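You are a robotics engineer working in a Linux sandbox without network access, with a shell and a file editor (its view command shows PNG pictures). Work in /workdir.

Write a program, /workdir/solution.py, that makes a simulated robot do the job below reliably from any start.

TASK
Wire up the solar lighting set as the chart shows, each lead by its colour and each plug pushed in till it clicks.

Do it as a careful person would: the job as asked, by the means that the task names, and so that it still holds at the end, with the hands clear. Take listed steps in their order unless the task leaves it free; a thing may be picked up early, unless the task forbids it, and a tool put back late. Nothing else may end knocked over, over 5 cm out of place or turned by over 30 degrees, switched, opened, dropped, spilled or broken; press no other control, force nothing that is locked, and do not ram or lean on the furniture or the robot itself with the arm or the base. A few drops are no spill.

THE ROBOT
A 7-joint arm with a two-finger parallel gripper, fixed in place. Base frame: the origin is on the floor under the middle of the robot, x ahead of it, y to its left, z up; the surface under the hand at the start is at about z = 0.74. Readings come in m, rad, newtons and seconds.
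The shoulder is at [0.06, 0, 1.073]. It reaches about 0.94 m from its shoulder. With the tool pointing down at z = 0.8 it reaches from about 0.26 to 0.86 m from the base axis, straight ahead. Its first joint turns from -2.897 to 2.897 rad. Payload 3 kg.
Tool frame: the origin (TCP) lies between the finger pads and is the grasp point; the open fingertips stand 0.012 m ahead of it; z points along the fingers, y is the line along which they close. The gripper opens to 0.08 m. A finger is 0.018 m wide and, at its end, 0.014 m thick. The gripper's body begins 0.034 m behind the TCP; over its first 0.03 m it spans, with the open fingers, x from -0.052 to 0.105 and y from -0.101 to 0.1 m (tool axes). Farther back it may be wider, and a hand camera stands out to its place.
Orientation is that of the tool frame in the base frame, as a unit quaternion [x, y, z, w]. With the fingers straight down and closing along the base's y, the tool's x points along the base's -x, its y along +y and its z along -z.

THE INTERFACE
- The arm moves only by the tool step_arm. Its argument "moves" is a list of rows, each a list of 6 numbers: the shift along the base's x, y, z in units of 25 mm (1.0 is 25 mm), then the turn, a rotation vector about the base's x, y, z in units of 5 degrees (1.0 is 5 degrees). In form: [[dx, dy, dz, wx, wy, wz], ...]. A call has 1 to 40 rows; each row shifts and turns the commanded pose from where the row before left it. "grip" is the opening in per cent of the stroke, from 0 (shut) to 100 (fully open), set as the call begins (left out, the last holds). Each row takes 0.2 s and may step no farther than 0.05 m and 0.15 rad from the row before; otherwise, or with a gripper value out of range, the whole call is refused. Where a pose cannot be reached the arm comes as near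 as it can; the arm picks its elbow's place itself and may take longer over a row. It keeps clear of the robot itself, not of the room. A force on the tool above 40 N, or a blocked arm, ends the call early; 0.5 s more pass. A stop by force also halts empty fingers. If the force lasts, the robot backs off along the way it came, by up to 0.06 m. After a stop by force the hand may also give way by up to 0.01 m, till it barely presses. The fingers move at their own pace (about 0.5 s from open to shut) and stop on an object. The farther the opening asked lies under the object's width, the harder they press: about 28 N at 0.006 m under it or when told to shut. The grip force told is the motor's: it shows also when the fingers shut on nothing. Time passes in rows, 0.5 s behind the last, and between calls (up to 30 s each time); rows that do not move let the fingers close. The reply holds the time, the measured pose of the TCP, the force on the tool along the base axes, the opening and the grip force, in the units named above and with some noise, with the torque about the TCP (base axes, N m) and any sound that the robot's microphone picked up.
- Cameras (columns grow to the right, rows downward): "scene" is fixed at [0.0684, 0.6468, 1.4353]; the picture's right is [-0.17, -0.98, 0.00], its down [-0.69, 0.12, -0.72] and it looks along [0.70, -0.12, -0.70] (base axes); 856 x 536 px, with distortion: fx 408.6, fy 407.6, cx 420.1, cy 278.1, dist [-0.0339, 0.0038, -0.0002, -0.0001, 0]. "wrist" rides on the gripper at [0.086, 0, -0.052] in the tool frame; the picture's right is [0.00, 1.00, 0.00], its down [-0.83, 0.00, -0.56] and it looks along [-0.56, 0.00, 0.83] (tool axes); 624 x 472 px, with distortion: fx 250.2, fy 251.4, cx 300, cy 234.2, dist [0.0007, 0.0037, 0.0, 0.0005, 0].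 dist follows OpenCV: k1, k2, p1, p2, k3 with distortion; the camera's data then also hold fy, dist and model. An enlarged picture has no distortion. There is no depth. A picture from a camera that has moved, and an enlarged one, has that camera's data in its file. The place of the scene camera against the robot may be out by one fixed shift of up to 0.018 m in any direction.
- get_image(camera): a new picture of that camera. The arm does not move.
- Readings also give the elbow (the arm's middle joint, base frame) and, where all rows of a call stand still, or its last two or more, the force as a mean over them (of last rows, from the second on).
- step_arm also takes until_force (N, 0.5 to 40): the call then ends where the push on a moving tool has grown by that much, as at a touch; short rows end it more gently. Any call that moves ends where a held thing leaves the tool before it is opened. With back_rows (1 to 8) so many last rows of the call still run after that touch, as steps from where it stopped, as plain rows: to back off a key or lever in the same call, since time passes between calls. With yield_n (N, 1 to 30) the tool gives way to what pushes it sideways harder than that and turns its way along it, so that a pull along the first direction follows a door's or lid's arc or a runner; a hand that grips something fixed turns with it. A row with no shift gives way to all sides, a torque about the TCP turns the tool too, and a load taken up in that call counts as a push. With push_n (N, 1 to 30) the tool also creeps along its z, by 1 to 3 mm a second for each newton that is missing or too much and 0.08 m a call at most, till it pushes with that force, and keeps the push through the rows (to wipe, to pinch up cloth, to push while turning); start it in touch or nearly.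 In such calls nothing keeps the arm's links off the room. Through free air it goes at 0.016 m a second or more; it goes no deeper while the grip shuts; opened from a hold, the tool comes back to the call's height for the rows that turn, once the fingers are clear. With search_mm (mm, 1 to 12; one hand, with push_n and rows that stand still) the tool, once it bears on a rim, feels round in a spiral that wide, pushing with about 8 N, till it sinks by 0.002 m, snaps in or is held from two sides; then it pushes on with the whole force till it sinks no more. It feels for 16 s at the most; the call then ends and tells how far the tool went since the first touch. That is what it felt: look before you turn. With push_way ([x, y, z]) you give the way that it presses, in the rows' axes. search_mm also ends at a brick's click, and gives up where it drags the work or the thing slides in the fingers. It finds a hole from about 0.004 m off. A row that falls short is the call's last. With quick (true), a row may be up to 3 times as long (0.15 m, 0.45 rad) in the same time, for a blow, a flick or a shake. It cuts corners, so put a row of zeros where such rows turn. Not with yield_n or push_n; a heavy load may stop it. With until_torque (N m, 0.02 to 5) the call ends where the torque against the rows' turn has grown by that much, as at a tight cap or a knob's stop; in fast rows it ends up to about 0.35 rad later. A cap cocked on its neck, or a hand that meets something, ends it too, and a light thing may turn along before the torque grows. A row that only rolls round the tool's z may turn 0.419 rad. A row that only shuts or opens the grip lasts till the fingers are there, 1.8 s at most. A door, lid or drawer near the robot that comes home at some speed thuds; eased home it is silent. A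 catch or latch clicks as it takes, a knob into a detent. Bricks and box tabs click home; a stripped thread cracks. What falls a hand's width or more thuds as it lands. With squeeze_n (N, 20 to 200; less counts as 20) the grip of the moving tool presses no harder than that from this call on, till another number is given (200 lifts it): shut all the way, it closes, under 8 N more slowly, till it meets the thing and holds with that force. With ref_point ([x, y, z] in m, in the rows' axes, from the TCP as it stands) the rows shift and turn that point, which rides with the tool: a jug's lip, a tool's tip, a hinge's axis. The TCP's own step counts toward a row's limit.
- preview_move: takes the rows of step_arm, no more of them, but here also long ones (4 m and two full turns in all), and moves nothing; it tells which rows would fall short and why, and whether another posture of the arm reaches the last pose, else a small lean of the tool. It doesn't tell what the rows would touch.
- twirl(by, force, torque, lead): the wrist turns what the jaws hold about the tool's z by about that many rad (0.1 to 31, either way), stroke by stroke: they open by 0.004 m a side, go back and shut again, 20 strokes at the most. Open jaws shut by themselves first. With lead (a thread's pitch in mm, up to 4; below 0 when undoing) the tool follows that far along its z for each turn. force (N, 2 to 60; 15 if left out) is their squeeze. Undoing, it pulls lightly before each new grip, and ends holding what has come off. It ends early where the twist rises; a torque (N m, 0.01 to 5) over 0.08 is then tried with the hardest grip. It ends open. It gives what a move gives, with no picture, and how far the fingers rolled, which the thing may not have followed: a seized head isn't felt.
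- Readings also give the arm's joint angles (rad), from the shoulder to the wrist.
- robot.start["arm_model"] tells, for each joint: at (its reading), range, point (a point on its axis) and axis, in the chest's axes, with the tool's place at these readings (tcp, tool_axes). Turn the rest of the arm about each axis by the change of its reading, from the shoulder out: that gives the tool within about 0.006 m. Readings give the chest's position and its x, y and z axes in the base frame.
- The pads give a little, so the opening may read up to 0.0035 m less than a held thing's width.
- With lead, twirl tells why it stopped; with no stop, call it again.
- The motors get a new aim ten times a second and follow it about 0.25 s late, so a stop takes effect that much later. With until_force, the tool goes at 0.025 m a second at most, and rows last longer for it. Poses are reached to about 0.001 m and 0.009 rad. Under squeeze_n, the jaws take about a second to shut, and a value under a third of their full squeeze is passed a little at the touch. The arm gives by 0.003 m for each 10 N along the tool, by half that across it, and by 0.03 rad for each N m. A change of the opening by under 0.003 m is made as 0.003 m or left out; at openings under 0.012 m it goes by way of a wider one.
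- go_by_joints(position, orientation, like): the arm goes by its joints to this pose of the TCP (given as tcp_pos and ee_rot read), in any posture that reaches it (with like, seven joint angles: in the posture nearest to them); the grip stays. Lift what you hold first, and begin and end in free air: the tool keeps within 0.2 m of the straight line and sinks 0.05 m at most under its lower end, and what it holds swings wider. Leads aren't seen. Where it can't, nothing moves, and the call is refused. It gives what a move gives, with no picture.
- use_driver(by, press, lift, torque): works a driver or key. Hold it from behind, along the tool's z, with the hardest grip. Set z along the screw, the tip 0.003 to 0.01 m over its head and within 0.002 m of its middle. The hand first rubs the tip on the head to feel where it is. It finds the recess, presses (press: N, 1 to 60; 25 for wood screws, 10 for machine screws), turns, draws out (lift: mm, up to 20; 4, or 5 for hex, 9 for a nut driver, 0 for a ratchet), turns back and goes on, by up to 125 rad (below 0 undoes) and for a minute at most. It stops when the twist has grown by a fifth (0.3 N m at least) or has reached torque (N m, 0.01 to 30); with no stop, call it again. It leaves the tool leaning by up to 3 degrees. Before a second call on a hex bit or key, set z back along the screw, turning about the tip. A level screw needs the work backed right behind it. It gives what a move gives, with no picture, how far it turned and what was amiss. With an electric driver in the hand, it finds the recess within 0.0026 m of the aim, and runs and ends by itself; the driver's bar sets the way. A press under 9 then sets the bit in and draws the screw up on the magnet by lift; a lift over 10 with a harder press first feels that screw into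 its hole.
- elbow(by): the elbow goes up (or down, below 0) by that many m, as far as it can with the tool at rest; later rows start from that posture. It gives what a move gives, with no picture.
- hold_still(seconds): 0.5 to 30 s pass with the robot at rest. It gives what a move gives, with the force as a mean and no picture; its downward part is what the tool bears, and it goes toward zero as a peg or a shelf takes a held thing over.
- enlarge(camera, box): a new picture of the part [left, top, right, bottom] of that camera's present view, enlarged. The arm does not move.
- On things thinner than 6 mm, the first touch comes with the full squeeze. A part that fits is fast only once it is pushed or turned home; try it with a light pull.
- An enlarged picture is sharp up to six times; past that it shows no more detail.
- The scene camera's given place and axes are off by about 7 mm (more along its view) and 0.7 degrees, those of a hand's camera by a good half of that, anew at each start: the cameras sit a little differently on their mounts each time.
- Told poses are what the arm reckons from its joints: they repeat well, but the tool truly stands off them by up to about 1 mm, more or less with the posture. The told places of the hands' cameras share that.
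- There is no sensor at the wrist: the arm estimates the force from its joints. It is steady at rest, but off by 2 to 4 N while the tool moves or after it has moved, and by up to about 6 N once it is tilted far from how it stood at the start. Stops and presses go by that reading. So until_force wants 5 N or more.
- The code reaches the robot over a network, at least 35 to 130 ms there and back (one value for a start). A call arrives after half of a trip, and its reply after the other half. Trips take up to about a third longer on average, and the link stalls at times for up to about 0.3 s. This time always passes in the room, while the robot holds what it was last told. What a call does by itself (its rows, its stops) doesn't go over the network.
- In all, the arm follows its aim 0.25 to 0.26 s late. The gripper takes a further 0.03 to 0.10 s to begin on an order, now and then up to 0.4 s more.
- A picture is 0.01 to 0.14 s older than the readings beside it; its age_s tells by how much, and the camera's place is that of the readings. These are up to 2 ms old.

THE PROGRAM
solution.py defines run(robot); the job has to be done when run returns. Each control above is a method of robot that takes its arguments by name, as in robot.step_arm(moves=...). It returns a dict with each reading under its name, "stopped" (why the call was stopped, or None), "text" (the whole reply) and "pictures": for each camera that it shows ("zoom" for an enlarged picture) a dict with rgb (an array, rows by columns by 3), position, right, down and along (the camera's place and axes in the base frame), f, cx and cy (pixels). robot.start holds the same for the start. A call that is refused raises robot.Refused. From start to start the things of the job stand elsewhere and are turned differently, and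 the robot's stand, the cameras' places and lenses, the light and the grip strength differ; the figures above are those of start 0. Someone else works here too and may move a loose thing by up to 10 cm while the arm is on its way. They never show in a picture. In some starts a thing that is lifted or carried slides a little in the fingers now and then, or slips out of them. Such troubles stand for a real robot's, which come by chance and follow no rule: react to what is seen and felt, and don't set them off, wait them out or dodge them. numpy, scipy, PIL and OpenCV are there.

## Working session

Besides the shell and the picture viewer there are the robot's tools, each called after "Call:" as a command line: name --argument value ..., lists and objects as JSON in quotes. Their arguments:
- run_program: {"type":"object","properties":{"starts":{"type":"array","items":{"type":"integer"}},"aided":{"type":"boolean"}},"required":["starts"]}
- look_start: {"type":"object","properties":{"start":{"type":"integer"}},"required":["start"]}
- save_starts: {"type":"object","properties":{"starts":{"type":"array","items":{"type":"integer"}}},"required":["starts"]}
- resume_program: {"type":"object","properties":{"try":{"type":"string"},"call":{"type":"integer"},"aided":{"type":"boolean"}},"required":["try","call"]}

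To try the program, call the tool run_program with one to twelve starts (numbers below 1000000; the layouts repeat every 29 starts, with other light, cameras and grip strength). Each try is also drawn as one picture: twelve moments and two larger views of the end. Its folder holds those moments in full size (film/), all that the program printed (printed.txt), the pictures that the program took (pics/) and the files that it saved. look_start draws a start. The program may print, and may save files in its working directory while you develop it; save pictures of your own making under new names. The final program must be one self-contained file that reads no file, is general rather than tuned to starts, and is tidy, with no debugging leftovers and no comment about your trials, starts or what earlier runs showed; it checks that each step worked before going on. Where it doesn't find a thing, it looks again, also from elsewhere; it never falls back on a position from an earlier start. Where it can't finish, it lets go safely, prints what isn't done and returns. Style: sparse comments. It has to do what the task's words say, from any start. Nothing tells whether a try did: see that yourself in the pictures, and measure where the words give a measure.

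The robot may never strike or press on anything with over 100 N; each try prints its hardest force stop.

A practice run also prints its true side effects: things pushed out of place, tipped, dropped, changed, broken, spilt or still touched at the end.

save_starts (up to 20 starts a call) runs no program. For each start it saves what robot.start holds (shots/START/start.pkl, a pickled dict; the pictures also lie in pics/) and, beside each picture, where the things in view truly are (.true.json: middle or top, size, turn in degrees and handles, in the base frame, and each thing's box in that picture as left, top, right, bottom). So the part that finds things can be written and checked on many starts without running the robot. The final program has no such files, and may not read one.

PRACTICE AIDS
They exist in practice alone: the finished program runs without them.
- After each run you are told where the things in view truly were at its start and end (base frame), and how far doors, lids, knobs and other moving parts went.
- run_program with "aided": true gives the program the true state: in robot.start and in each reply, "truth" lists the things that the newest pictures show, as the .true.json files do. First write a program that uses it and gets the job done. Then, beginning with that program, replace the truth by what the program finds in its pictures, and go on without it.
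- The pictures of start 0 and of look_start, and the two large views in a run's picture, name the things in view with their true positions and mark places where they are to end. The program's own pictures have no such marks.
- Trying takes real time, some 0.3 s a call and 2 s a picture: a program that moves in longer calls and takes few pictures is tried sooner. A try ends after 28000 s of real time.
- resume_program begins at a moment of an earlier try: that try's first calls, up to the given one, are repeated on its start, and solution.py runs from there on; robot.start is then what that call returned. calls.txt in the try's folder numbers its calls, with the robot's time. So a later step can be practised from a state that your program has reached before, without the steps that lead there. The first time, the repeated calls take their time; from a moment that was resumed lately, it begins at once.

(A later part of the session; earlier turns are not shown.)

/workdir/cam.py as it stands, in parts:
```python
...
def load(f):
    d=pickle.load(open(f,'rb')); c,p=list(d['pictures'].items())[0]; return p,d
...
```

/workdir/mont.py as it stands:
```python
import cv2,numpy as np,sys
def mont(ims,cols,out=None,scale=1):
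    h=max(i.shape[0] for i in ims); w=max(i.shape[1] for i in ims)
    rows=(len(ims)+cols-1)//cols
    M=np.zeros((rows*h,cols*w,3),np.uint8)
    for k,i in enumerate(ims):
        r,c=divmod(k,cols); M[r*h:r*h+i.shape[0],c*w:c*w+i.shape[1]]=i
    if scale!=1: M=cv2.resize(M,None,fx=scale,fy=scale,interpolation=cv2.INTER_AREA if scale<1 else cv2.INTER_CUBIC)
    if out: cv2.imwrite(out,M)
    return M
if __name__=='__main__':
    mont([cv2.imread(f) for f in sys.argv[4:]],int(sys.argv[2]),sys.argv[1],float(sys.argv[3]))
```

Call:
run_program --starts '[0]' --aided true

```text
start 0: the program ran to its end; ended at 109 s after 73 calls; force stops 0; side effects: light lead2 b is still touched; picture: runs/009_start0/film.png
truly, at the start (base frame, m): yellow lead middle [0.515, -0.214, 0.743]; yellow plug middle [0.61, -0.155, 0.746], turned -78.0 degrees; yellow plug middle [0.626, -0.233, 0.746], turned -79.0 degrees; yellow lead middle [0.526, 0.265, 0.743]; yellow plug middle [0.634, 0.297, 0.746], turned -95.0 degrees; yellow plug middle [0.628, 0.217, 0.746], turned -95.0 degrees; red lead middle [0.526, 0.118, 0.743]; red plug middle [0.639, 0.117, 0.746], turned -112.0 degrees; red plug middle [0.609, 0.042, 0.746], turned -112.0 degrees; white lead middle [0.486, -0.28, 0.745]; white plug middle [0.596, -0.295, 0.747], turned -118.0 degrees; white plug middle [0.562, -0.366, 0.746], turned -121.0 degrees; white lead middle [0.565, -0.107, 0.743]; white plug middle [0.662, -0.064, 0.746], turned -79.0 degrees; white plug middle [0.678, -0.142, 0.746], turned -79.0 degrees
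truly, at the end (base frame, m): yellow lead middle [0.515, -0.214, 0.743]; yellow plug middle [0.61, -0.155, 0.746], turned -78.0 degrees; yellow lead middle [0.526, 0.265, 0.743]; yellow plug middle [0.634, 0.297, 0.746], turned -95.0 degrees; yellow plug middle [0.628, 0.217, 0.746], turned -95.0 degrees; red lead middle [0.586, 0.025, 0.752]; red plug middle [0.656, 0.126, 0.747], turned -60.0 degrees; red plug middle [0.707, -0.009, 0.78], turned -90.0 degrees; white lead middle [0.486, -0.28, 0.745]; white plug middle [0.562, -0.366, 0.746], turned -121.0 degrees; white lead middle [0.565, -0.107, 0.743]; white plug middle [0.662, -0.064, 0.746], turned -79.0 degrees; white plug middle [0.678, -0.142, 0.746], turned -79.0 degrees; wiring chart middle [0.952, -0.046, 0.873], turned -88.0 degrees
rque': [0.12, 0.2, 0.18], 'gripper_width': 0.0115, 'grasp_force': 27.8, 'joint angles': [-0.97, 1.08, 0.899, 1.922, -2.423, 0.457, 1.66], 'elbow': [0.2838, -0.2142, 1.1769], "joints allow a turn about the tool's z of": [0.873, -6.283], 'chest position': [0.0001, 0.0001, 1.0732], 'chest axes': [[1.0, 0.0, 0.0], [0.0, 1.0, 0.0], [0.0, 0.0, 1.0]], 'stopped in row 8': "the force on the tool changed by as much as was asked; the commanded pose now lies on the row's line, as far along as the tool got", 'pictures': {}}
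  B [ 2.7 -0.4 -0.2] [-0.3  0.5 -1.1] []
  B [ 0.8 -0.3  1. ] [ 1.2  1.7 -0.3] []
GO [ 0.6951 -0.0091  0.783 ] -> [0.6949, -0.0088, 0.7823] [0.002, 0.928, -0.001, 0.371] [2.8, -1.9, -1.8] 0.0115 None [] 2.0
GO [ 0.7035 -0.0074  0.789 ] -> [0.7042, -0.0074, 0.7893] [-0.001, 0.963, 0.0, 0.27] [2.0, -1.5, -0.3] 0.0115 None [] 1.6
T 1.5 0 0 0 [-3.3  1.6  0.2] [ 4.7 -0.5 -0.6] [ 0.5 -2.5 -1.4] stopped in row 12: []
  F [ 9.5 -0.7 -0.6] [ 3.8 -2.2 -0.7] stopped in row 9:  []
{'stopped': "stopped in row 9: the force on the tool changed by as much as was asked; the commanded pose now lies on the row's line, as far along as the tool got", 't': 99.2, 'tcp_pos': [0.7171, -0.0094, 0.7886], 'ee_rot': [0.003, 0.963, 0.0, 0.268], 'ft_force': [5.8, -3.7, -1.0], 'wrist_torque': [0.07, -0.02, -0.04], 'gripper_width': 0.0115, 'grasp_force': 27.9, 'joint angles': [-0.859, 0.979, 0.794, 1.888, -1.831, 0.389, 1.239], 'elbow': [0.2971, -0.184, 1.2008], "joints allow a turn about the tool's z of": [1.047, -5.061], 'chest position': [0.0002, 0.0001, 1.0732], 'chest axes': [[1.0, 0.0, -0.0001], [0.0, 1.0, 0.0], [0.0001, 0.0, 1.0]], 'heard': 'snap', 'stopped in row 9': "the force on the tool changed by as much as was asked; the commanded pose now lies on the row's line, as far along as the tool got", 'pictures': {}}
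  B [ 8.6 -0.4 -0.4] [ 7.3 -2.6 -2.4] []
  B [ 3.4 -0.3 -0.6] [-1.5 -3.8 -2.4] []
  B [ 1.6 -0.5 -0.6] [-0.9 -4.2 -2.2] []
  B [-0.5  1.5 -0.2] [ 0.8 -1.5 -2. ] []
GO [ 0.695  -0.0075  0.789 ] -> [0.695, -0.0081, 0.7891] [-0.001, 0.963, 0.001, 0.268] [2.6, -1.8, -2.0] 0.0115 None [] 3.2
GO [ 0.7035 -0.0089  0.789 ] -> [0.703, -0.0078, 0.7889] [-0.002, 0.962, 0.0, 0.272] [2.1, -3.3, -1.1] 0.0115 None [] 1.4
T 0 0 0 0 [-4.5  1.2 -0.1] [ 3.9 -0.7 -0. ] [-3.3 -1.   1. ] stopped in row 12: []
GO [ 0.6994 -0.0095  0.789 ] -> [0.6999, -0.0084, 0.7888] [0.0, 0.962, 0.0, 0.271] [3.3, -3.4, -2.8] 0.0115 None [] 2.3
PIC g 1.7 {'zoom': ((471, 624, 3), 1500.4, 312.1, -389.7)}
```

```bash
cd /workdir; grep -v '^GO\|^PIC' runs/009_start0/printed.txt | cut -c1-900 | sed "s/'truth'.*//"
```

```text
PV {'stopped': None, 'text': 'would fall short: row 2, 3 (row 2: the arm is stretched; short by 0.266 m and 0.0 rad; no clear posture reaches the last pose from here)', 'would fall short': 'row 2, 3 (row 2: the arm is stretched; short by 0.266 m and 0.0 rad; no clear posture reaches the last pose from here)', 
PV {'stopped': None, 'text': 'every row is in reach', 'every row is in reach': '', 
T 0 0 0 0 [-3.7  0.8  0.3] [ 2.4 -0.6 -0.2] [-2.  -4.9  1.2] stopped in row 10: []
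T 1.5 0 0 0 [-3.5  1.6 -0.5] [ 1.6 -0.3 -0.6] [-0.5 -1.6  0.5] stopped in row 8:  []
T 2.2 0 0 0 [-4.4  1.9  0.3] [ 3.9 -0.4 -0.9] [-1.2 -2.3 -0.9] stopped in row 12: []
T 3 0 0 0 [-4.4  3.7 -0.5] [ 0.7  3.1 -0.7] [-2.5 -0.3  0.1] stopped in row 8:  []
T 4 0 0 0 [-4.3  3.8 -0.5] [ 0.8  4.  -0.2] [-1.2 -0.5  0.7] stopped in row 9:  []
T -2 0 0 0 [-4.3 -2.  -0.4] [ 4.3 -0.7 -0.7] [ 1.3 -0.9  1. ] stopped in row 11: []
T -3 0 0 0 [-3.8 -3.  -0.1] [ 1.6 -1.1 -0.7] [-3.   2.1  3.3] stopped in row 9:  []
T 0 2 0 0 [-4.3 -0.7  1.6] [ 4.5 -0.5  0.4] [-0.7  0.6 -0.9] stopped in row 11: []
T 0 3 0 0 [-4.8  0.2  2.6] [ 2.  -0.6  2.1] [-0.9  0.4 -0.8] stopped in row 10: []
T 0 -2 0 0 [-4.4  0.2 -2.1] [ 1.2  0.2 -2.3] [-0.4 -1.6 -2.3] stopped in row 8:  []
T 0 -3 0 0 [-4.4  0.4 -3.6] [ 1.3  0.1 -3.2] [-0.8  0.4  0.1] stopped in row 9:  []
T 0 0 0 0 [-4.7  0.1  0.9] [ 2.5 -0.1  0.1] [-0.8  0.   1. ] stopped in row 9:  []
  F [ 7.8 -0.6  0.5] [ 2.2 -0.6  0.9] stopped in row 10: []
{'stopped': "stopped in row 10: the force on the tool changed by as much as was asked; the commanded pose now lies on the row's line, as far along as the tool got", 't': 69.4, 'tcp_pos': [0.7153, -0.0094, 0.7895], 'ee_rot': [0.002, 0.962, 0.0, 0.271], 'ft_force': [4.1, -2.8, -1.3], 'wrist_torque': [0.17, -0.04, 0.13], 'gripper_width': 0.0115, 'grasp_force': 28.5, 'joint angles': [-0.731, 0.887, 0.639, 1.881, -1.792, 0.272, 1.309], 'elbow': [0.3058, -0.1548, 1.2219], "joints allow a turn about the tool's z of": [1.047, -5.061], 'chest position': [0.0002, 0.0001, 1.0732], 'chest axes': [[1.0, 0.0, 0.0], [0.0, 1.0, 0.0], [0.0, 0.0, 1.0]], 'stopped in row 10': "the force on the tool changed by as much as was asked; the commanded pose now lies on the row's line, as far along as the tool got", 'pictures': {}}
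  B [ 7.8 -0.6  0.4] [ 5.5 -0.7  0.2] []
  B [ 3.3 -0.5  0.4] [-1.5 -1.8  1.9] []
  B [1.  0.5 0.3] [ 0.4 -1.5  1.4] []
  B [-0.7 -0.6  0.1] [ 0.6 -1.9  1.2] []
T 0 0 0 6 [-4.3  0.   0. ] [ 1.6 -0.5  0.2] [ 0.5 -1.   0.9] stopped in row 8:  []
  F [ 5.7 -0.4  0.1] [-1.3 -0.3  0.4] stopped in row 10: []
{'stopped': "stopped in row 10: the force on the tool changed by as much as was asked; the commanded pose now lies on the row's line, as far along as the tool got", 't': 80.0, 'tcp_pos': [0.7124, -0.0094, 0.7857], 'ee_rot': [-0.002, 0.947, 0.0, 0.321], 'ft_force': [1.3, -2.8, -1.9], 'wrist_torque': [0.08, 0.16, 0.15], 'gripper_width': 0.0115, 'grasp_force': 27.8, 'joint angles': [-0.764, 0.915, 0.674, 1.868, -2.147, 0.278, 1.606], 'elbow': [0.3051, -0.1629, 1.2149], "joints allow a turn about the tool's z of": [1.047, -6.283], 'chest position': [0.0001, 0.0001, 1.0732], 'chest axes': [[1.0, 0.0, 0.0], [0.0, 1.0, 0.0], [0.0, 0.0, 1.0]], 'stopped in row 10': "the force on the tool changed by as much as was asked; the commanded pose now lies on the row's line, as far along as the tool got", 'pictures': {}}
  B [ 4.5 -0.6  0.2] [ 1.5 -0.9  0.7] []
  B [ 2.1 -0.5  0. ] [-1.2 -1.4  0.7] []
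  B [ 0.4 -0.3  0.2] [ 0.8 -1.6  0.6] []
T 0 0 0 12 [-3.5 -0.1  0. ] [ 3.4 -0.7  0.1] [-2.1  0.2 -1.1] stopped in row 10: []
  F [ 3.7 -0.7 -0.2] [-2.3  0.5 -2. ] stopped in row 8:  []
{'stopped': "stopped in row 8: the force on the tool changed by as much as was asked; the commanded pose now lies on the row's line, as far along as the tool got", 't': 89.7, 'tcp_pos': [0.71, -0.0095, 0.7818], 'ee_rot': [0.002, 0.928, -0.001, 0.371], 'ft_force': [0.2, -2.9, -3.3], 'wrist_torque': [0.12, 0.2, 0.18], 'gripper_width': 0.0115, 'grasp_force': 27.8, 'joint angles': [-0.97, 1.08, 0.899, 1.922, -2.423, 0.457, 1.66], 'elbow': [0.2838, -0.2142, 1.1769], "joints allow a turn about the tool's z of": [0.873, -6.283], 'chest position': [0.0001, 0.0001, 1.0732], 'chest axes': [[1.0, 0.0, 0.0], [0.0, 1.0, 0.0], [0.0, 0.0, 1.0]], 'stopped in row 8': "the force on the tool changed by as much as was asked; the commanded pose now lies on the row's line, as far along as the tool got", 'pictures': {}}
  B [ 2.7 -0.4 -0.2] [-0.3  0.5 -1.1] []
  B [ 0.8 -0.3  1. ] [ 1.2  1.7 -0.3] []
T 1.5 0 0 0 [-3.3  1.6  0.2] [ 4.7 -0.5 -0.6] [ 0.5 -2.5 -1.4] stopped in row 12: []
  F [ 9.5 -0.7 -0.6] [ 3.8 -2.2 -0.7] stopped in row 9:  []
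{'stopped': "stopped in row 9: the force on the tool changed by as much as was asked; the commanded pose now lies on the row's line, as far along as the tool got", 't': 99.2, 'tcp_pos': [0.7171, -0.0094, 0.7886], 'ee_rot': [0.003, 0.963, 0.0, 0.268], 'ft_force': [5.8, -3.7, -1.0], 'wrist_torque': [0.07, -0.02, -0.04], 'gripper_width': 0.0115, 'grasp_force': 27.9, 'joint angles': [-0.859, 0.979, 0.794, 1.888, -1.831, 0.389, 1.239], 'elbow': [0.2971, -0.184, 1.2008], "joints allow a turn about the tool's z of": [1.047, -5.061], 'chest position': [0.0002, 0.0001, 1.0732], 'chest axes': [[1.0, 0.0, -0.0001], [0.0, 1.0, 0.0], [0.0001, 0.0, 1.0]], 'heard': 'snap', 'stopped in row 9': "the force on the tool changed by as much as was asked; the commanded pose now lies on the row's line, as far along as the tool got", 'pictures': {}}
  B [ 8.6 -0.4 -0.4] [ 7.3 -2.6 -2.4] []
  B [ 3.4 -0.3 -0.6] [-1.5 -3.8 -2.4] []
  B [ 1.6 -0.5 -0.6] [-0.9 -4.2 -2.2] []
  B [-0.5  1.5 -0.2] [ 0.8 -1.5 -2. ] []
T 0 0 0 0 [-4.5  1.2 -0.1] [ 3.9 -0.7 -0. ] [-3.3 -1.   1. ] stopped in row 12: []
```

```bash
cd /workdir; mkdir -p src; cat > src/a_base.py <<'E'
"""Wires the solar lighting set: reads the chart, then plugs in each lead end by end."""
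import itertools

import cv2
import numpy as np
from scipy import ndimage
from scipy.optimize import least_squares
from scipy.spatial.transform import Rotation

TABLE = 0.74
UP = np.array([0.0, 0.0, 1.0])
COLOURS = ("yellow", "red", "white")

# The hand camera in the tool frame; its axes are right, down, along.
CAMERA_AT = np.array([0.086, 0.0, -0.052])
CAMERA_LEAN = np.radians(34.3)
CAMERA_AXES = np.array([[0.0, 1.0, 0.0],
                        [-np.cos(CAMERA_LEAN), 0.0, -np.sin(CAMERA_LEAN)],
                        [-np.sin(CAMERA_LEAN), 0.0, np.cos(CAMERA_LEAN)]])

# The set's parts (m).
SOCKETS = 10
SOCKET_HEIGHT = 0.040
SOCKET_RADIUS = 0.003
BOARD_LEDGE = 0.010
PLUG_RADIUS = 0.0065
PLUG_BODY = 0.028
PLUG_PIN = 0.009
PLUG_BOOT = 0.010
CABLE_RADIUS = 0.0022
CABLE_LENGTH = 0.30


class GiveUp(Exception):
    pass


def heading(yaw):
    return np.array([np.cos(yaw), np.sin(yaw), 0.0])


def wrap(angle):
    return (angle + np.pi) % (2 * np.pi) - np.pi


def tool_axes(yaw, tilt, roll=0.0):
    """Fingers down, leaning by tilt toward the heading yaw, with the camera behind them."""
    turn = Rotation.from_euler("ZXY", [yaw, roll, -tilt]).as_matrix()
    return turn * np.array([-1.0, 1.0, -1.0])


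def pose(position, yaw, tilt, roll=0.0):
    return np.r_[position, yaw, tilt, roll]


def shifted(start, by):
    return np.r_[start[:3] + by, start[3:]]


def camera_pose(target, distance, yaw, elevation, roll=0.0):
    """The tool pose that has the target in the middle of the picture."""
    tilt = np.pi / 2 - CAMERA_LEAN - elevation
    axes = tool_axes(yaw, tilt, roll)
    return pose(target - axes @ (CAMERA_AT + distance * CAMERA_AXES[2]), yaw, tilt, roll)


class Arm:
    """Moves through poses [x, y, z, yaw, tilt, roll] and keeps track of the commanded one."""

    def __init__(self, robot):
        self.robot = robot
        self.aim = np.zeros(6)
        self.sounds = ""
        self.take(robot.start)
        self.aim = self.now.copy()

    def take(self, reply):
        self.reply = reply
        self.tcp = np.array(reply["tcp_pos"], float)
        self.axes = Rotation.from_quat(reply["ee_rot"]).as_matrix()
        yaw, roll, pitch = Rotation.from_matrix(self.axes * np.array([-1.0, 1.0, -1.0])).as_euler("ZXY")
        self.now = pose(self.tcp, self.aim[3] + wrap(yaw - self.aim[3]), -pitch, roll)
        self.force = np.array(reply["ft_force"], float)
        self.width = reply["gripper_width"]
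        self.sounds += str(reply.get("heard", ""))

    def rows(self, poses, speed):
        rows, last = [], self.aim
        for goal in poses:
            change = goal - last
            count = int(max(1, np.ceil(np.linalg.norm(change[:3]) / speed),
                            np.ceil(np.linalg.norm(change[3:]) / 0.12)))
            frames = [tool_axes(*(last + change * i / count)[3:]) for i in range(count + 1)]
            for before, after in zip(frames, frames[1:]):
                turn = Rotation.from_matrix(after @ before.T).as_rotvec()
                rows.append(np.r_[change[:3] / count / 0.025, turn / np.radians(5)].tolist())
            last = goal
        return rows

    def step(self, *poses, speed=0.04, **options):
        """Runs through the poses as commanded; False if the arm was stopped on the way."""
        rows = self.rows(poses, speed)
        self.aim = poses[-1].copy()
        for first in range(0, len(rows), 40):
            self.take(self.robot.step_arm(moves=rows[first:first + 40], **options))
            if self.reply["stopped"]:
                self.aim = self.now.copy()
                return False
        return True

    def near(self, goal, distance=0.003, angle=0.02):
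        return (np.linalg.norm(self.now[:3] - goal[:3]) < distance
                and np.abs(self.now[3:] - goal[3:]).max() < angle)

    def move(self, *poses, **options):
        """A move through free air; True if the last pose was reached."""
        if not self.step(*poses, **options):
            return False
        if not self.near(poses[-1]) and "out of reach" not in self.reply["text"]:
            self.aim = self.now.copy()
            self.step(poses[-1], **options)
        return self.near(poses[-1])

    def reaches(self, *poses):
        rows = self.rows(poses, 0.04)
        if len(rows) > 40:
            rows = self.rows(poses, 0.15)
        return "fall short" not in self.robot.preview_move(moves=rows[:40])["text"]

    def grip(self, opening):
        self.take(self.robot.step_arm(moves=[[0.0] * 6], grip=min(100.0, opening / 0.0008)))

    def rest(self):
        self.take(self.robot.hold_still(seconds=0.5))


class View:
    """A picture of the hand camera; mount is the camera's place and misturn in its own axes."""

    def __init__(self, picture, tcp, mount):
        self.rgb = picture.get("rgb")
        self.focal = np.array([picture["f"], picture.get("fy", picture["f"])], float)
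        self.middle = np.array([picture["cx"], picture["cy"]], float)
        self.told_axes = np.array([picture["right"], picture["down"], picture["along"]], float)
        self.tcp = tcp
        self.remount(mount)

    def remount(self, mount):
        self.place = self.tcp + mount[:3] @ self.told_axes
        self.axes = Rotation.from_rotvec(mount[3:]).as_matrix() @ self.told_axes

    def project(self, points):
        local = (points - self.place) @ self.axes.T
        return local[..., :2] / np.maximum(local[..., 2:], 1e-4) * self.focal + self.middle

    def sees(self, points):
        pixels = self.project(points)
        return ((pixels >= 1) & (pixels <= np.array(self.rgb.shape[1::-1]) - 2)).all(-1)

    def sample(self, points, image=None):
        """The picture's values at a 2D array of points; zero outside it."""
        pixels = np.clip(self.project(points), -9, 9999).astype(np.float32)
        image = self.rgb if image is None else image
        return cv2.remap(image.astype(np.float32), pixels, None, cv2.INTER_LINEAR)


class Camera:
    def __init__(self, arm):
        self.arm = arm
        self.lens = {key: arm.robot.start["pictures"]["wrist"][key] for key in ("f", "cx", "cy")}
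        self.size = np.array(arm.robot.start["pictures"]["wrist"]["rgb"].shape[1::-1])
        self.mount = np.r_[CAMERA_AXES @ CAMERA_AT, np.zeros(3)]
        self.cloth = None

    def look(self, points=None):
        """Takes a picture, enlarged so that the given points just fit into it."""
        robot = self.arm.robot
        if points is None:
            return View(robot.get_image(camera="wrist")["pictures"]["wrist"], self.arm.tcp, self.mount)
        right, down, along = CAMERA_AXES @ self.arm.axes.T
        whole = View(dict(self.lens, right=right, down=down, along=along), self.arm.tcp, self.mount)
        pixels = np.clip(whole.project(np.reshape(points, (-1, 3))), 0, self.size)
        low, high = pixels.min(0), pixels.max(0)
        span = self.size * np.clip(((high - low) / self.size).max(), 1 / 6, 0.9)
        corner = np.clip((low + high - span) / 2, 0, self.size - span)
        box = [int(round(value)) for value in np.r_[corner, corner + span]]
        return View(robot.enlarge(camera="wrist", box=box)["pictures"]["zoom"], self.arm.tcp, self.mount)


def grid(origin, across, down, columns, rows):
    return origin + np.multiply.outer(columns, across)[None] + np.multiply.outer(rows, down)[:, None]


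def cloth_colour(rgb):
    """The colour of the green table top, the reference for all other colours."""
    pixels = rgb.reshape(-1, 3).astype(float)
    green = (pixels[:, 1] > 1.12 * pixels[:, 0]) & (pixels[:, 1] > 1.02 * pixels[:, 2]) & (pixels[:, 1] > 30)
    return np.median(pixels[green], 0) if green.sum() > 500 else None
E
cat > src/b_board.py <<'E'


class Board:
    """The plane of the devices' faces: ahead points into it, left runs along it."""

    def __init__(self, middle, yaw, length):
        self.middle, self.yaw, self.length = np.r_[middle[:2], TABLE], yaw, length
        self.ahead, self.left = heading(yaw), heading(yaw + np.pi / 2)
        self.sockets = None

    def at(self, gap, side, height=0.0):
        return self.middle - gap * self.ahead + side * self.left + height * UP

    def gap(self, points):
        return (self.middle - points) @ self.ahead

    def side(self, points):
        return (points - self.middle) @ self.left


def is_cloth(tint):
    red, green, blue = np.moveaxis(tint, -1, 0)
    return (green > 0.35) & (np.abs(red - green) < 0.16 * green) & (np.abs(blue - green) < 0.14 * green)


def is_wood(tint):
    red, green, blue = np.moveaxis(tint, -1, 0)
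    return (green > 0.3) & (red > 1.4 * green) & (red < 2.3 * green) & (blue < green) & (blue > 0.6 * green)


def spot_board(view):
    """Finds the board by its front edge: cloth before it, wood on it and devices above it."""
    cloth = cloth_colour(view.rgb)
    if cloth is None:
        return None
    tint = view.rgb / cloth
    facing = np.arctan2(view.axes[2, 1], view.axes[2, 0])
    rays = np.array([heading(facing + turn) for turn in np.arange(-1.4, 1.4, 0.005)])
    floor = np.r_[view.place[:2], TABLE] + np.arange(0.1, 1.0, 0.002)[:, None, None] * rays
    seen = view.sample(floor, tint)
    before = ndimage.uniform_filter1d(is_cloth(seen).astype(float), 6, axis=0)
    after = ndimage.uniform_filter1d(is_wood(seen).astype(float), 5, axis=0)
    step = np.roll(before, 5, axis=0) + np.roll(after, -3, axis=0)
    step += 0.1 * np.gradient(seen[..., 0] - seen[..., 1], axis=0)
    edge = floor[(step > 1.4) & (step == ndimage.maximum_filter1d(step, 15, axis=0))]
    if len(edge) < 40:
        return None
    above = view.sample(edge[None] + SOCKET_HEIGHT * UP, tint)[0]
    edge = edge[~is_wood(above) & above.any(1)]
    if len(edge) < 40:
        return None

    best = []
    for yaw in np.arange(-np.pi / 2, np.pi / 2, 0.005):
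        depth = edge @ heading(yaw)
        order = np.sort(depth)
        counts = np.searchsorted(order, order + 0.008) - np.arange(len(order))
        if counts.max() > len(best):
            best = edge[np.abs(depth - order[counts.argmax()] - 0.004) <= 0.0041]
    centre = best.mean(0)
    ahead = np.r_[np.linalg.svd(best[:, :2] - centre[:2], full_matrices=False)[2][1], 0.0]
    ahead *= np.sign(ahead @ centre)
    line = Board(centre + BOARD_LEDGE * ahead, np.arctan2(ahead[1], ahead[0]), 0.0)
    sides = np.sort(line.side(best))
    sides = max(np.split(sides, np.flatnonzero(np.diff(sides) > 0.1) + 1), key=len)
    band = view.sample(grid(line.at(0, 0, SOCKET_HEIGHT), line.left, UP,
                            np.arange(sides[0], sides[-1] + 0.004, 0.004), np.zeros(1)), tint)[0]
    if sides[-1] - sides[0] < 0.2 or is_wood(band).mean() > 0.4:
        return None
    return Board(line.at(0, (sides[0] + sides[-1]) / 2), line.yaw, sides[-1] - sides[0])


def peaks(score, least, apart):
    """Rows of (column, row, score) of the local maxima, best first, to a fraction of a pixel."""
    found = []
    tops = (score > least) & (score == ndimage.maximum_filter(score, apart))
    for row, column in np.argwhere(tops[1:-1, 1:-1]) + 1:
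        place = []
        for low, top, high in (score[row, column - 1:column + 2], score[row - 1:row + 2, column]):
            place.append(0.5 * (low - high) / min(low - 2 * top + high, -1e-9))
        found.append((column + place[0], row + place[1], score[row, column]))
    return np.array(sorted(found, key=lambda peak: -peak[2])).reshape(-1, 3)


def spot_sockets(view, board):
    """Points on the face plane where a dark disc has a brighter rim all round."""
    pixel = 0.0003
    sides = np.arange(-board.length / 2, board.length / 2, pixel)
    heights = np.arange(-0.022, 0.022, pixel)
    origin = board.at(0, 0, SOCKET_HEIGHT)
    points = grid(origin, board.left, UP, sides, heights)
    grey = view.sample(points).max(2)
    radius = np.hypot(*np.mgrid[-12:13, -12:13]) * pixel
    rim = np.clip((radius - SOCKET_RADIUS) / 0.0006 + 0.5, 0, 1).astype(np.float32)
    inside = (radius < SOCKET_RADIUS + 0.0006).astype(np.float32)
    score = np.nan_to_num(cv2.matchTemplate(np.pad(grey, 12, "edge"), rim, cv2.TM_CCOEFF_NORMED, mask=inside),
                          posinf=0.0, neginf=0.0)
    score[ndimage.minimum_filter(view.sees(points), 27) == 0] = 0.0
    return [(origin + (sides[0] + column * pixel) * board.left + (heights[0] + row * pixel) * UP, value)
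            for column, row, value in peaks(score, 0.6, 31)]
E
cat > e7.py <<'E'
import pickle
def run(robot):
    arm=Arm(robot); cam=Camera(arm); out={}
    def keep(n,v): out[n]=dict(v.__dict__)
    arm.move(pose([.42,0,1.15],0,.1),grip=100)
    v=cam.look(); keep('first',v); b=spot_board(v)
    print('B0',b and (b.middle,np.degrees(b.yaw),b.length))
    if b is not None:
      for i in range(2):
        cp=b.at(.30,0,.45); tilt=np.radians(-12)
        p=pose(cp-tool_axes(b.yaw,tilt)@CAMERA_AT,b.yaw,tilt)
        print(arm.move(p),arm.reply['joint angles'],np.round(p,3))
        v=cam.look(); keep('survey%d'%i,v); b2=spot_board(v)
        print('B1',b2 and (b2.middle,np.degrees(b2.yaw),b2.length))
        if b2 is None: break
        d=np.linalg.norm(b2.middle-b.middle); b=b2
        if d<.03: break
      out['board']=(b.middle,b.yaw,b.length)
      for k,(s0,s1) in enumerate([(-.56,.02),(-.02,.56)]):
        keep('tile%d'%k,cam.look([b.at(g,s) for g in (0,.42) for s in (s0,s1)]))
      print(arm.move(camera_pose(b.at(-.21,0,.21),.42,b.yaw,np.radians(12))))
      keep('chart',cam.look([b.at(-.21,s,h) for s in (-.26,.26) for h in (.06,.27)]))
      k=0
      for s in np.linspace(.28,-.28,5):
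        for dist,yaw,el,roll in [(.21,.3,.4,.35),(.26,-.3,.8,-.35)][::1 if k%4==0 else -1]:
            sg=1 if (k//2)%2==0 else -1
            t=b.at(0,s,SOCKET_HEIGHT)
            ok=arm.move(camera_pose(t,dist,b.yaw+yaw*sg,el,roll))
            if not ok: print('short',k,arm.reply['text'][-400:-150])
            keep('cal%d'%k,cam.look([t+b.left*x for x in (-.11,.11)])); k+=1
    pickle.dump(out,open('views.pkl','wb'))
E
cat src/a_base.py src/b_board.py e7.py > solution.py
python3 - <<'E'
import pickle,numpy as np,time
exec(open('src/a_base.py').read()+open('src/b_board.py').read())
for s in range(29):
    d=pickle.load(open(f'shots/{s}/start.pkl','rb'))
    v=View(d['pictures']['wrist'],np.array(d['tcp_pos']),np.r_[CAMERA_AXES@CAMERA_AT,0,0,0])
    t=time.time();b=spot_board(v)
    print(s,b and (np.round(b.middle,3),round(np.degrees(b.yaw),1),round(b.length,3)),round(time.time()-t,2))
print(tool_axes(0,.3).round(2))
E
```

```text
0 (array([ 0.75 , -0.046,  0.74 ]), np.float64(-0.3), np.float64(0.775)) 0.1
1 (array([ 0.755, -0.15 ,  0.74 ]), np.float64(-0.0), np.float64(0.779)) 0.08
2 (array([0.614, 0.506, 0.74 ]), np.float64(44.7), np.float64(0.694)) 0.08
3 (array([ 0.753, -0.099,  0.74 ]), np.float64(0.1), np.float64(0.76)) 0.09
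4 (array([0.716, 0.415, 0.74 ]), np.float64(43.6), np.float64(0.3)) 0.06
5 (array([0.745, 0.386, 0.74 ]), np.float64(44.3), np.float64(0.473)) 0.07
6 (array([ 0.759, -0.328,  0.74 ]), np.float64(-0.6), np.float64(0.417)) 0.08
7 (array([ 0.749, -0.092,  0.74 ]), np.float64(-0.3), np.float64(0.777)) 0.11
8 (array([ 0.701, -0.05 ,  0.74 ]), np.float64(0.4), np.float64(0.778)) 0.09
9 (array([ 0.749, -0.197,  0.74 ]), np.float64(0.0), np.float64(0.773)) 0.09
10 (array([ 0.748, -0.095,  0.74 ]), np.float64(-0.2), np.float64(0.754)) 0.09
11 (array([0.607, 0.52 , 0.74 ]), np.float64(44.8), np.float64(0.764)) 0.1
12 (array([ 0.736, -0.26 ,  0.74 ]), np.float64(-0.1), np.float64(0.256)) 0.08
13 (array([0.659, 0.468, 0.74 ]), np.float64(44.6), np.float64(0.696)) 0.08
14 (array([ 0.743, -0.049,  0.74 ]), np.float64(-0.2), np.float64(0.666)) 0.07
15 (array([ 0.748, -0.053,  0.74 ]), np.float64(0.5), np.float64(0.763)) 0.07
16 (array([ 0.753, -0.202,  0.74 ]), np.float64(0.2), np.float64(0.765)) 0.06
17 (array([0.747, 0.045, 0.74 ]), np.float64(0.7), np.float64(0.277)) 0.07
18 (array([ 0.75 , -0.125,  0.74 ]), np.float64(-0.0), np.float64(0.467)) 0.08
19 (array([0.717, 0.415, 0.74 ]), np.float64(44.6), np.float64(0.449)) 0.08
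20 (array([ 0.758, -0.06 ,  0.74 ]), np.float64(0.7), np.float64(0.779)) 0.08
21 (array([ 0.693, -0.151,  0.74 ]), np.float64(-0.3), np.float64(0.764)) 0.08
22 (array([ 0.74 , -0.019,  0.74 ]), np.float64(-0.4), np.float64(0.607)) 0.07
23 (array([ 0.753, -0.043,  0.74 ]), np.float64(0.0), np.float64(0.76)) 0.08
24 (array([ 0.701, -0.006,  0.74 ]), np.float64(-0.5), np.float64(0.674)) 0.08
25 (array([0.601, 0.53 , 0.74 ]), np.float64(44.9), np.float64(0.755)) 0.08
26 (array([0.719, 0.408, 0.74 ]), np.float64(44.4), np.float64(0.615)) 0.14
27 (array([ 0.756, -0.198,  0.74 ]), np.float64(0.3), np.float64(0.768)) 0.09
28 (array([ 0.704, -0.149,  0.74 ]), np.float64(-0.2), np.float64(0.774)) 0.08
[[-0.96 -0.    0.3 ]
 [-0.    1.    0.  ]
 [-0.3   0.   -0.96]]
```

Call:
run_program --starts '[0,16,26]'

```text
start 0: the program ran to its end; ended at 33 s after 28 calls; force stops 0; side effects: none; picture: runs/010_start0/film.png
truly, at the start (base frame, m): yellow lead middle [0.515, -0.214, 0.743]; yellow plug middle [0.61, -0.155, 0.746], turned -78.0 degrees; yellow plug middle [0.626, -0.233, 0.746], turned -79.0 degrees; yellow lead middle [0.526, 0.265, 0.743]; yellow plug middle [0.634, 0.297, 0.746], turned -95.0 degrees; yellow plug middle [0.628, 0.217, 0.746], turned -95.0 degrees; red lead middle [0.526, 0.118, 0.743]; red plug middle [0.639, 0.117, 0.746], turned -112.0 degrees; red plug middle [0.609, 0.042, 0.746], turned -112.0 degrees; white lead middle [0.486, -0.28, 0.745]; white plug middle [0.596, -0.295, 0.747], turned -118.0 degrees; white plug middle [0.562, -0.366, 0.746], turned -121.0 degrees; white lead middle [0.565, -0.107, 0.743]; white plug middle [0.662, -0.064, 0.746], turned -79.0 degrees; white plug middle [0.678, -0.142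, 0.746], turned -79.0 degrees
truly, at the end (base frame, m): yellow lead middle [0.515, -0.214, 0.743]; yellow plug middle [0.61, -0.155, 0.746], turned -78.0 degrees; yellow plug middle [0.626, -0.233, 0.746], turned -79.0 degrees; yellow lead middle [0.526, 0.265, 0.743]; yellow plug middle [0.634, 0.297, 0.746], turned -95.0 degrees; yellow plug middle [0.628, 0.217, 0.746], turned -95.0 degrees; red lead middle [0.526, 0.118, 0.743]; red plug middle [0.639, 0.117, 0.746], turned -112.0 degrees; red plug middle [0.609, 0.042, 0.746], turned -112.0 degrees; white lead middle [0.486, -0.28, 0.745]; white plug middle [0.596, -0.295, 0.747], turned -118.0 degrees; white plug middle [0.562, -0.366, 0.746], turned -121.0 degrees; white lead middle [0.565, -0.107, 0.743]; white plug middle [0.662, -0.064, 0.746], turned -79.0 degrees; white plug middle [0.678, -0.142, 0.746], turned -79.0 degrees; wiring chart middle [0.952, -0.046, 0.873], turned -88.0 degrees
B0 (array([ 0.74824036, -0.04604814,  0.74      ]), np.float64(-0.19854459875619881), np.float64(0.770910335437883))
True [0.243, -0.162, -0.312, 2.079, -0.065, 1.429, -0.045] [ 0.522 -0.045  1.121 -0.003 -0.209  0.   ]
B1 (array([ 0.74948441, -0.04401281,  0.74      ]), np.float64(-0.2829262213868937), np.float64(0.7745226371498486))
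True

start 16: the program ran to its end; ended at 33 s after 29 calls; force stops 0; side effects: none; picture: runs/010_start16/film.png
truly, at the start (base frame, m): yellow lead middle [0.521, -0.404, 0.743]; yellow plug middle [0.582, -0.305, 0.747], turned -50.0 degrees; yellow plug middle [0.631, -0.38, 0.746], turned -56.0 degrees; yellow lead middle [0.584, 0.115, 0.743]; yellow plug middle [0.682, 0.171, 0.746], turned -81.0 degrees; yellow plug middle [0.694, 0.092, 0.746], turned -81.0 degrees; red lead middle [0.496, -0.166, 0.743]; red plug middle [0.599, -0.121, 0.746], turned -87.0 degrees; red plug middle [0.603, -0.201, 0.746], turned -87.0 degrees; white lead middle [0.581, -0.547, 0.743]; white plug middle [0.642, -0.452, 0.746], turned -54.0 degrees; white plug middle [0.689, -0.517, 0.746], turned -54.0 degrees; white lead middle [0.583, -0.281, 0.743]; white plug middle [0.692, -0.252, 0.746], turned -96.0 degrees; white plug middle [0.684, -0.331, 0.746], turned -95.0 degrees
truly, at the end (base frame, m): yellow lead middle [0.521, -0.404, 0.743]; yellow plug middle [0.582, -0.305, 0.747], turned -50.0 degrees; yellow plug middle [0.631, -0.38, 0.746], turned -56.0 degrees; yellow lead middle [0.584, 0.115, 0.743]; yellow plug middle [0.682, 0.171, 0.746], turned -81.0 degrees; yellow plug middle [0.694, 0.092, 0.746], turned -81.0 degrees; red lead middle [0.496, -0.166, 0.743]; red plug middle [0.599, -0.121, 0.746], turned -87.0 degrees; red plug middle [0.603, -0.201, 0.746], turned -87.0 degrees; white lead middle [0.581, -0.547, 0.743]; white plug middle [0.642, -0.452, 0.746], turned -54.0 degrees; white plug middle [0.689, -0.517, 0.746], turned -54.0 degrees; white lead middle [0.583, -0.281, 0.743]; white plug middle [0.692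, -0.252, 0.746], turned -96.0 degrees; white plug middle [0.684, -0.331, 0.746], turned -95.0 degrees; wiring chart middle [0.953, -0.188, 0.873], turned -85.0 degrees
B0 (array([ 0.75337629, -0.19667548,  0.74      ]), np.float64(0.04519871819583935), np.float64(0.7630082206384565))
True [-0.845, -0.045, 0.468, 1.953, -0.058, 1.422, -0.37] [ 5.270e-01 -1.970e-01  1.121e+00  1.000e-03 -2.090e-01  0.000e+00]
B1 (array([ 0.75137908, -0.20143075,  0.74      ]), np.float64(0.1203757971632253), np.float64(0.7636586112286915))
True
short 8  0.08
grasp_force: 0.1
joint angles: [-0.913, 1.351, 0.199, 0.513, 0.475, 1.353, -1.159]
elbow: [0.2722, -0.248, 1.0631]
out of reach, approached as far as the arm can: row 5 (row 5: the arm is stretched; short by 0.01 m and 0.017 rad)
joints allow a

start 26: the program ran to its end; ended at 31 s after 30 calls; force stops 0; side effects: none; picture: runs/010_start26/film.png
truly, at the start (base frame, m): yellow lead middle [0.592, 0.192, 0.745]; yellow plug middle [0.643, 0.29, 0.75], turned -50.0 degrees; yellow plug middle [0.706, 0.224, 0.746], turned -57.0 degrees; yellow lead middle [0.369, 0.453, 0.743]; yellow plug middle [0.359, 0.567, 0.746], turned -14.0 degrees; yellow plug middle [0.427, 0.543, 0.747], turned -10.0 degrees; red lead middle [0.437, 0.451, 0.744]; red plug middle [0.503, 0.541, 0.746], turned -55.0 degrees; red plug middle [0.547, 0.476, 0.746], turned -60.0 degrees; white lead middle [0.732, 0.104, 0.743]; white plug middle [0.797, 0.196, 0.746], turned -56.0 degrees; white plug middle [0.841, 0.13, 0.746], turned -56.0 degrees; white lead middle [0.579, 0.266, 0.743]; white plug middle [0.59, 0.378, 0.746], turned -26.0 degrees; white plug middle [0.661, 0.343, 0.746], turned -27.0 degrees
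truly, at the end (base frame, m): yellow lead middle [0.592, 0.192, 0.745]; yellow plug middle [0.643, 0.29, 0.75], turned -50.0 degrees; yellow plug middle [0.706, 0.224, 0.746], turned -57.0 degrees; yellow lead middle [0.369, 0.453, 0.743]; yellow plug middle [0.359, 0.567, 0.746], turned -14.0 degrees; yellow plug middle [0.427, 0.543, 0.747], turned -10.0 degrees; red lead middle [0.437, 0.451, 0.744]; red plug middle [0.503, 0.541, 0.746], turned -55.0 degrees; red plug middle [0.547, 0.476, 0.746], turned -60.0 degrees; white lead middle [0.732, 0.104, 0.743]; white plug middle [0.797, 0.196, 0.746], turned -56.0 degrees; white plug middle [0.841, 0.13, 0.746], turned -56.0 degrees; white lead middle [0.579, 0.266, 0.743]; white plug middle [0.59, 0.378, 0.746], turned -26.0 degrees; white plug middle [0.661, 0.343, 0.746], turned -27.0 degrees; wiring chart middle [0.818, 0.609, 0.873], turned -44.0 degrees
B0 (array([0.74038938, 0.38490166, 0.74      ]), np.float64(44.522504966212814), np.float64(0.5607841409719136))
True [0.408, 0.15, 0.026, 1.714, -0.072, 1.475, -0.33] [ 0.579  0.226  1.121  0.777 -0.209  0.   ]
B1 (array([0.66725344, 0.45730611, 0.74      ]), np.float64(44.91112534153116), np.float64(0.7738810745228273))
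True [0.496, 0.065, 0.108, 1.824, -0.045, 1.457, -0.171] [ 0.507  0.297  1.121  0.784 -0.209  0.   ]
B1 (array([0.66746316, 0.45727457, 0.74      ]), np.float64(44.96050615977588), np.float64(0.7652286422727516))
True
```

```bash
cd /workdir; tail -n 20 runs/01[0-9]_start*/printed.txt; cat > dv.py <<'E'
import pickle,glob,numpy as np,cv2
from mont import mont
np.set_printoptions(linewidth=200,suppress=True,precision=4)
for _f in sorted(glob.glob('src/[a-y]_*.py')): exec(compile(open(_f).read(),_f,'exec'))
def mk(d):
    v=View.__new__(View); v.__dict__.update(d); return v
def views(run):
    o=pickle.load(open(glob.glob('runs/%s*/views.pkl'%run)[0],'rb'))
    return {k:(mk(d) if isinstance(d,dict) else d) for k,d in o.items()}
def up(v): return np.ascontiguousarray(v.rgb[::-1,::-1,::-1])
E
python3 - <<'E'
from dv import *
import os
rs=sorted(os.listdir('runs'))[-3:]
V=views(rs[2]);W=views(rs[1])
mont([up(V[k]) for k in ['first','survey0','tile0','tile1','chart','cal0','cal1','cal9']]+[up(W[k]) for k in ['survey0','tile0','chart','cal8']],4,'tmp/a.png',.75)
E
```

```text
==> runs/010_start0/printed.txt <==
B0 (array([ 0.74824036, -0.04604814,  0.74      ]), np.float64(-0.19854459875619881), np.float64(0.770910335437883))
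True [0.243, -0.162, -0.312, 2.079, -0.065, 1.429, -0.045] [ 0.522 -0.045  1.121 -0.003 -0.209  0.   ]
B1 (array([ 0.74948441, -0.04401281,  0.74      ]), np.float64(-0.2829262213868937), np.float64(0.7745226371498486))
True

==> runs/010_start16/printed.txt <==
B0 (array([ 0.75337629, -0.19667548,  0.74      ]), np.float64(0.04519871819583935), np.float64(0.7630082206384565))
True [-0.845, -0.045, 0.468, 1.953, -0.058, 1.422, -0.37] [ 5.270e-01 -1.970e-01  1.121e+00  1.000e-03 -2.090e-01  0.000e+00]
B1 (array([ 0.75137908, -0.20143075,  0.74      ]), np.float64(0.1203757971632253), np.float64(0.7636586112286915))
True
short 8  0.08
grasp_force: 0.1
joint angles: [-0.913, 1.351, 0.199, 0.513, 0.475, 1.353, -1.159]
elbow: [0.2722, -0.248, 1.0631]
out of reach, approached as far as the arm can: row 5 (row 5: the arm is stretched; short by 0.01 m and 0.017 rad)
joints allow a

==> runs/010_start26/printed.txt <==
B0 (array([0.74038938, 0.38490166, 0.74      ]), np.float64(44.522504966212814), np.float64(0.5607841409719136))
True [0.408, 0.15, 0.026, 1.714, -0.072, 1.475, -0.33] [ 0.579  0.226  1.121  0.777 -0.209  0.   ]
B1 (array([0.66725344, 0.45730611, 0.74      ]), np.float64(44.91112534153116), np.float64(0.7738810745228273))
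True [0.496, 0.065, 0.108, 1.824, -0.045, 1.457, -0.171] [ 0.507  0.297  1.121  0.784 -0.209  0.   ]
B1 (array([0.66746316, 0.45727457, 0.74      ]), np.float64(44.96050615977588), np.float64(0.7652286422727516))
True
```

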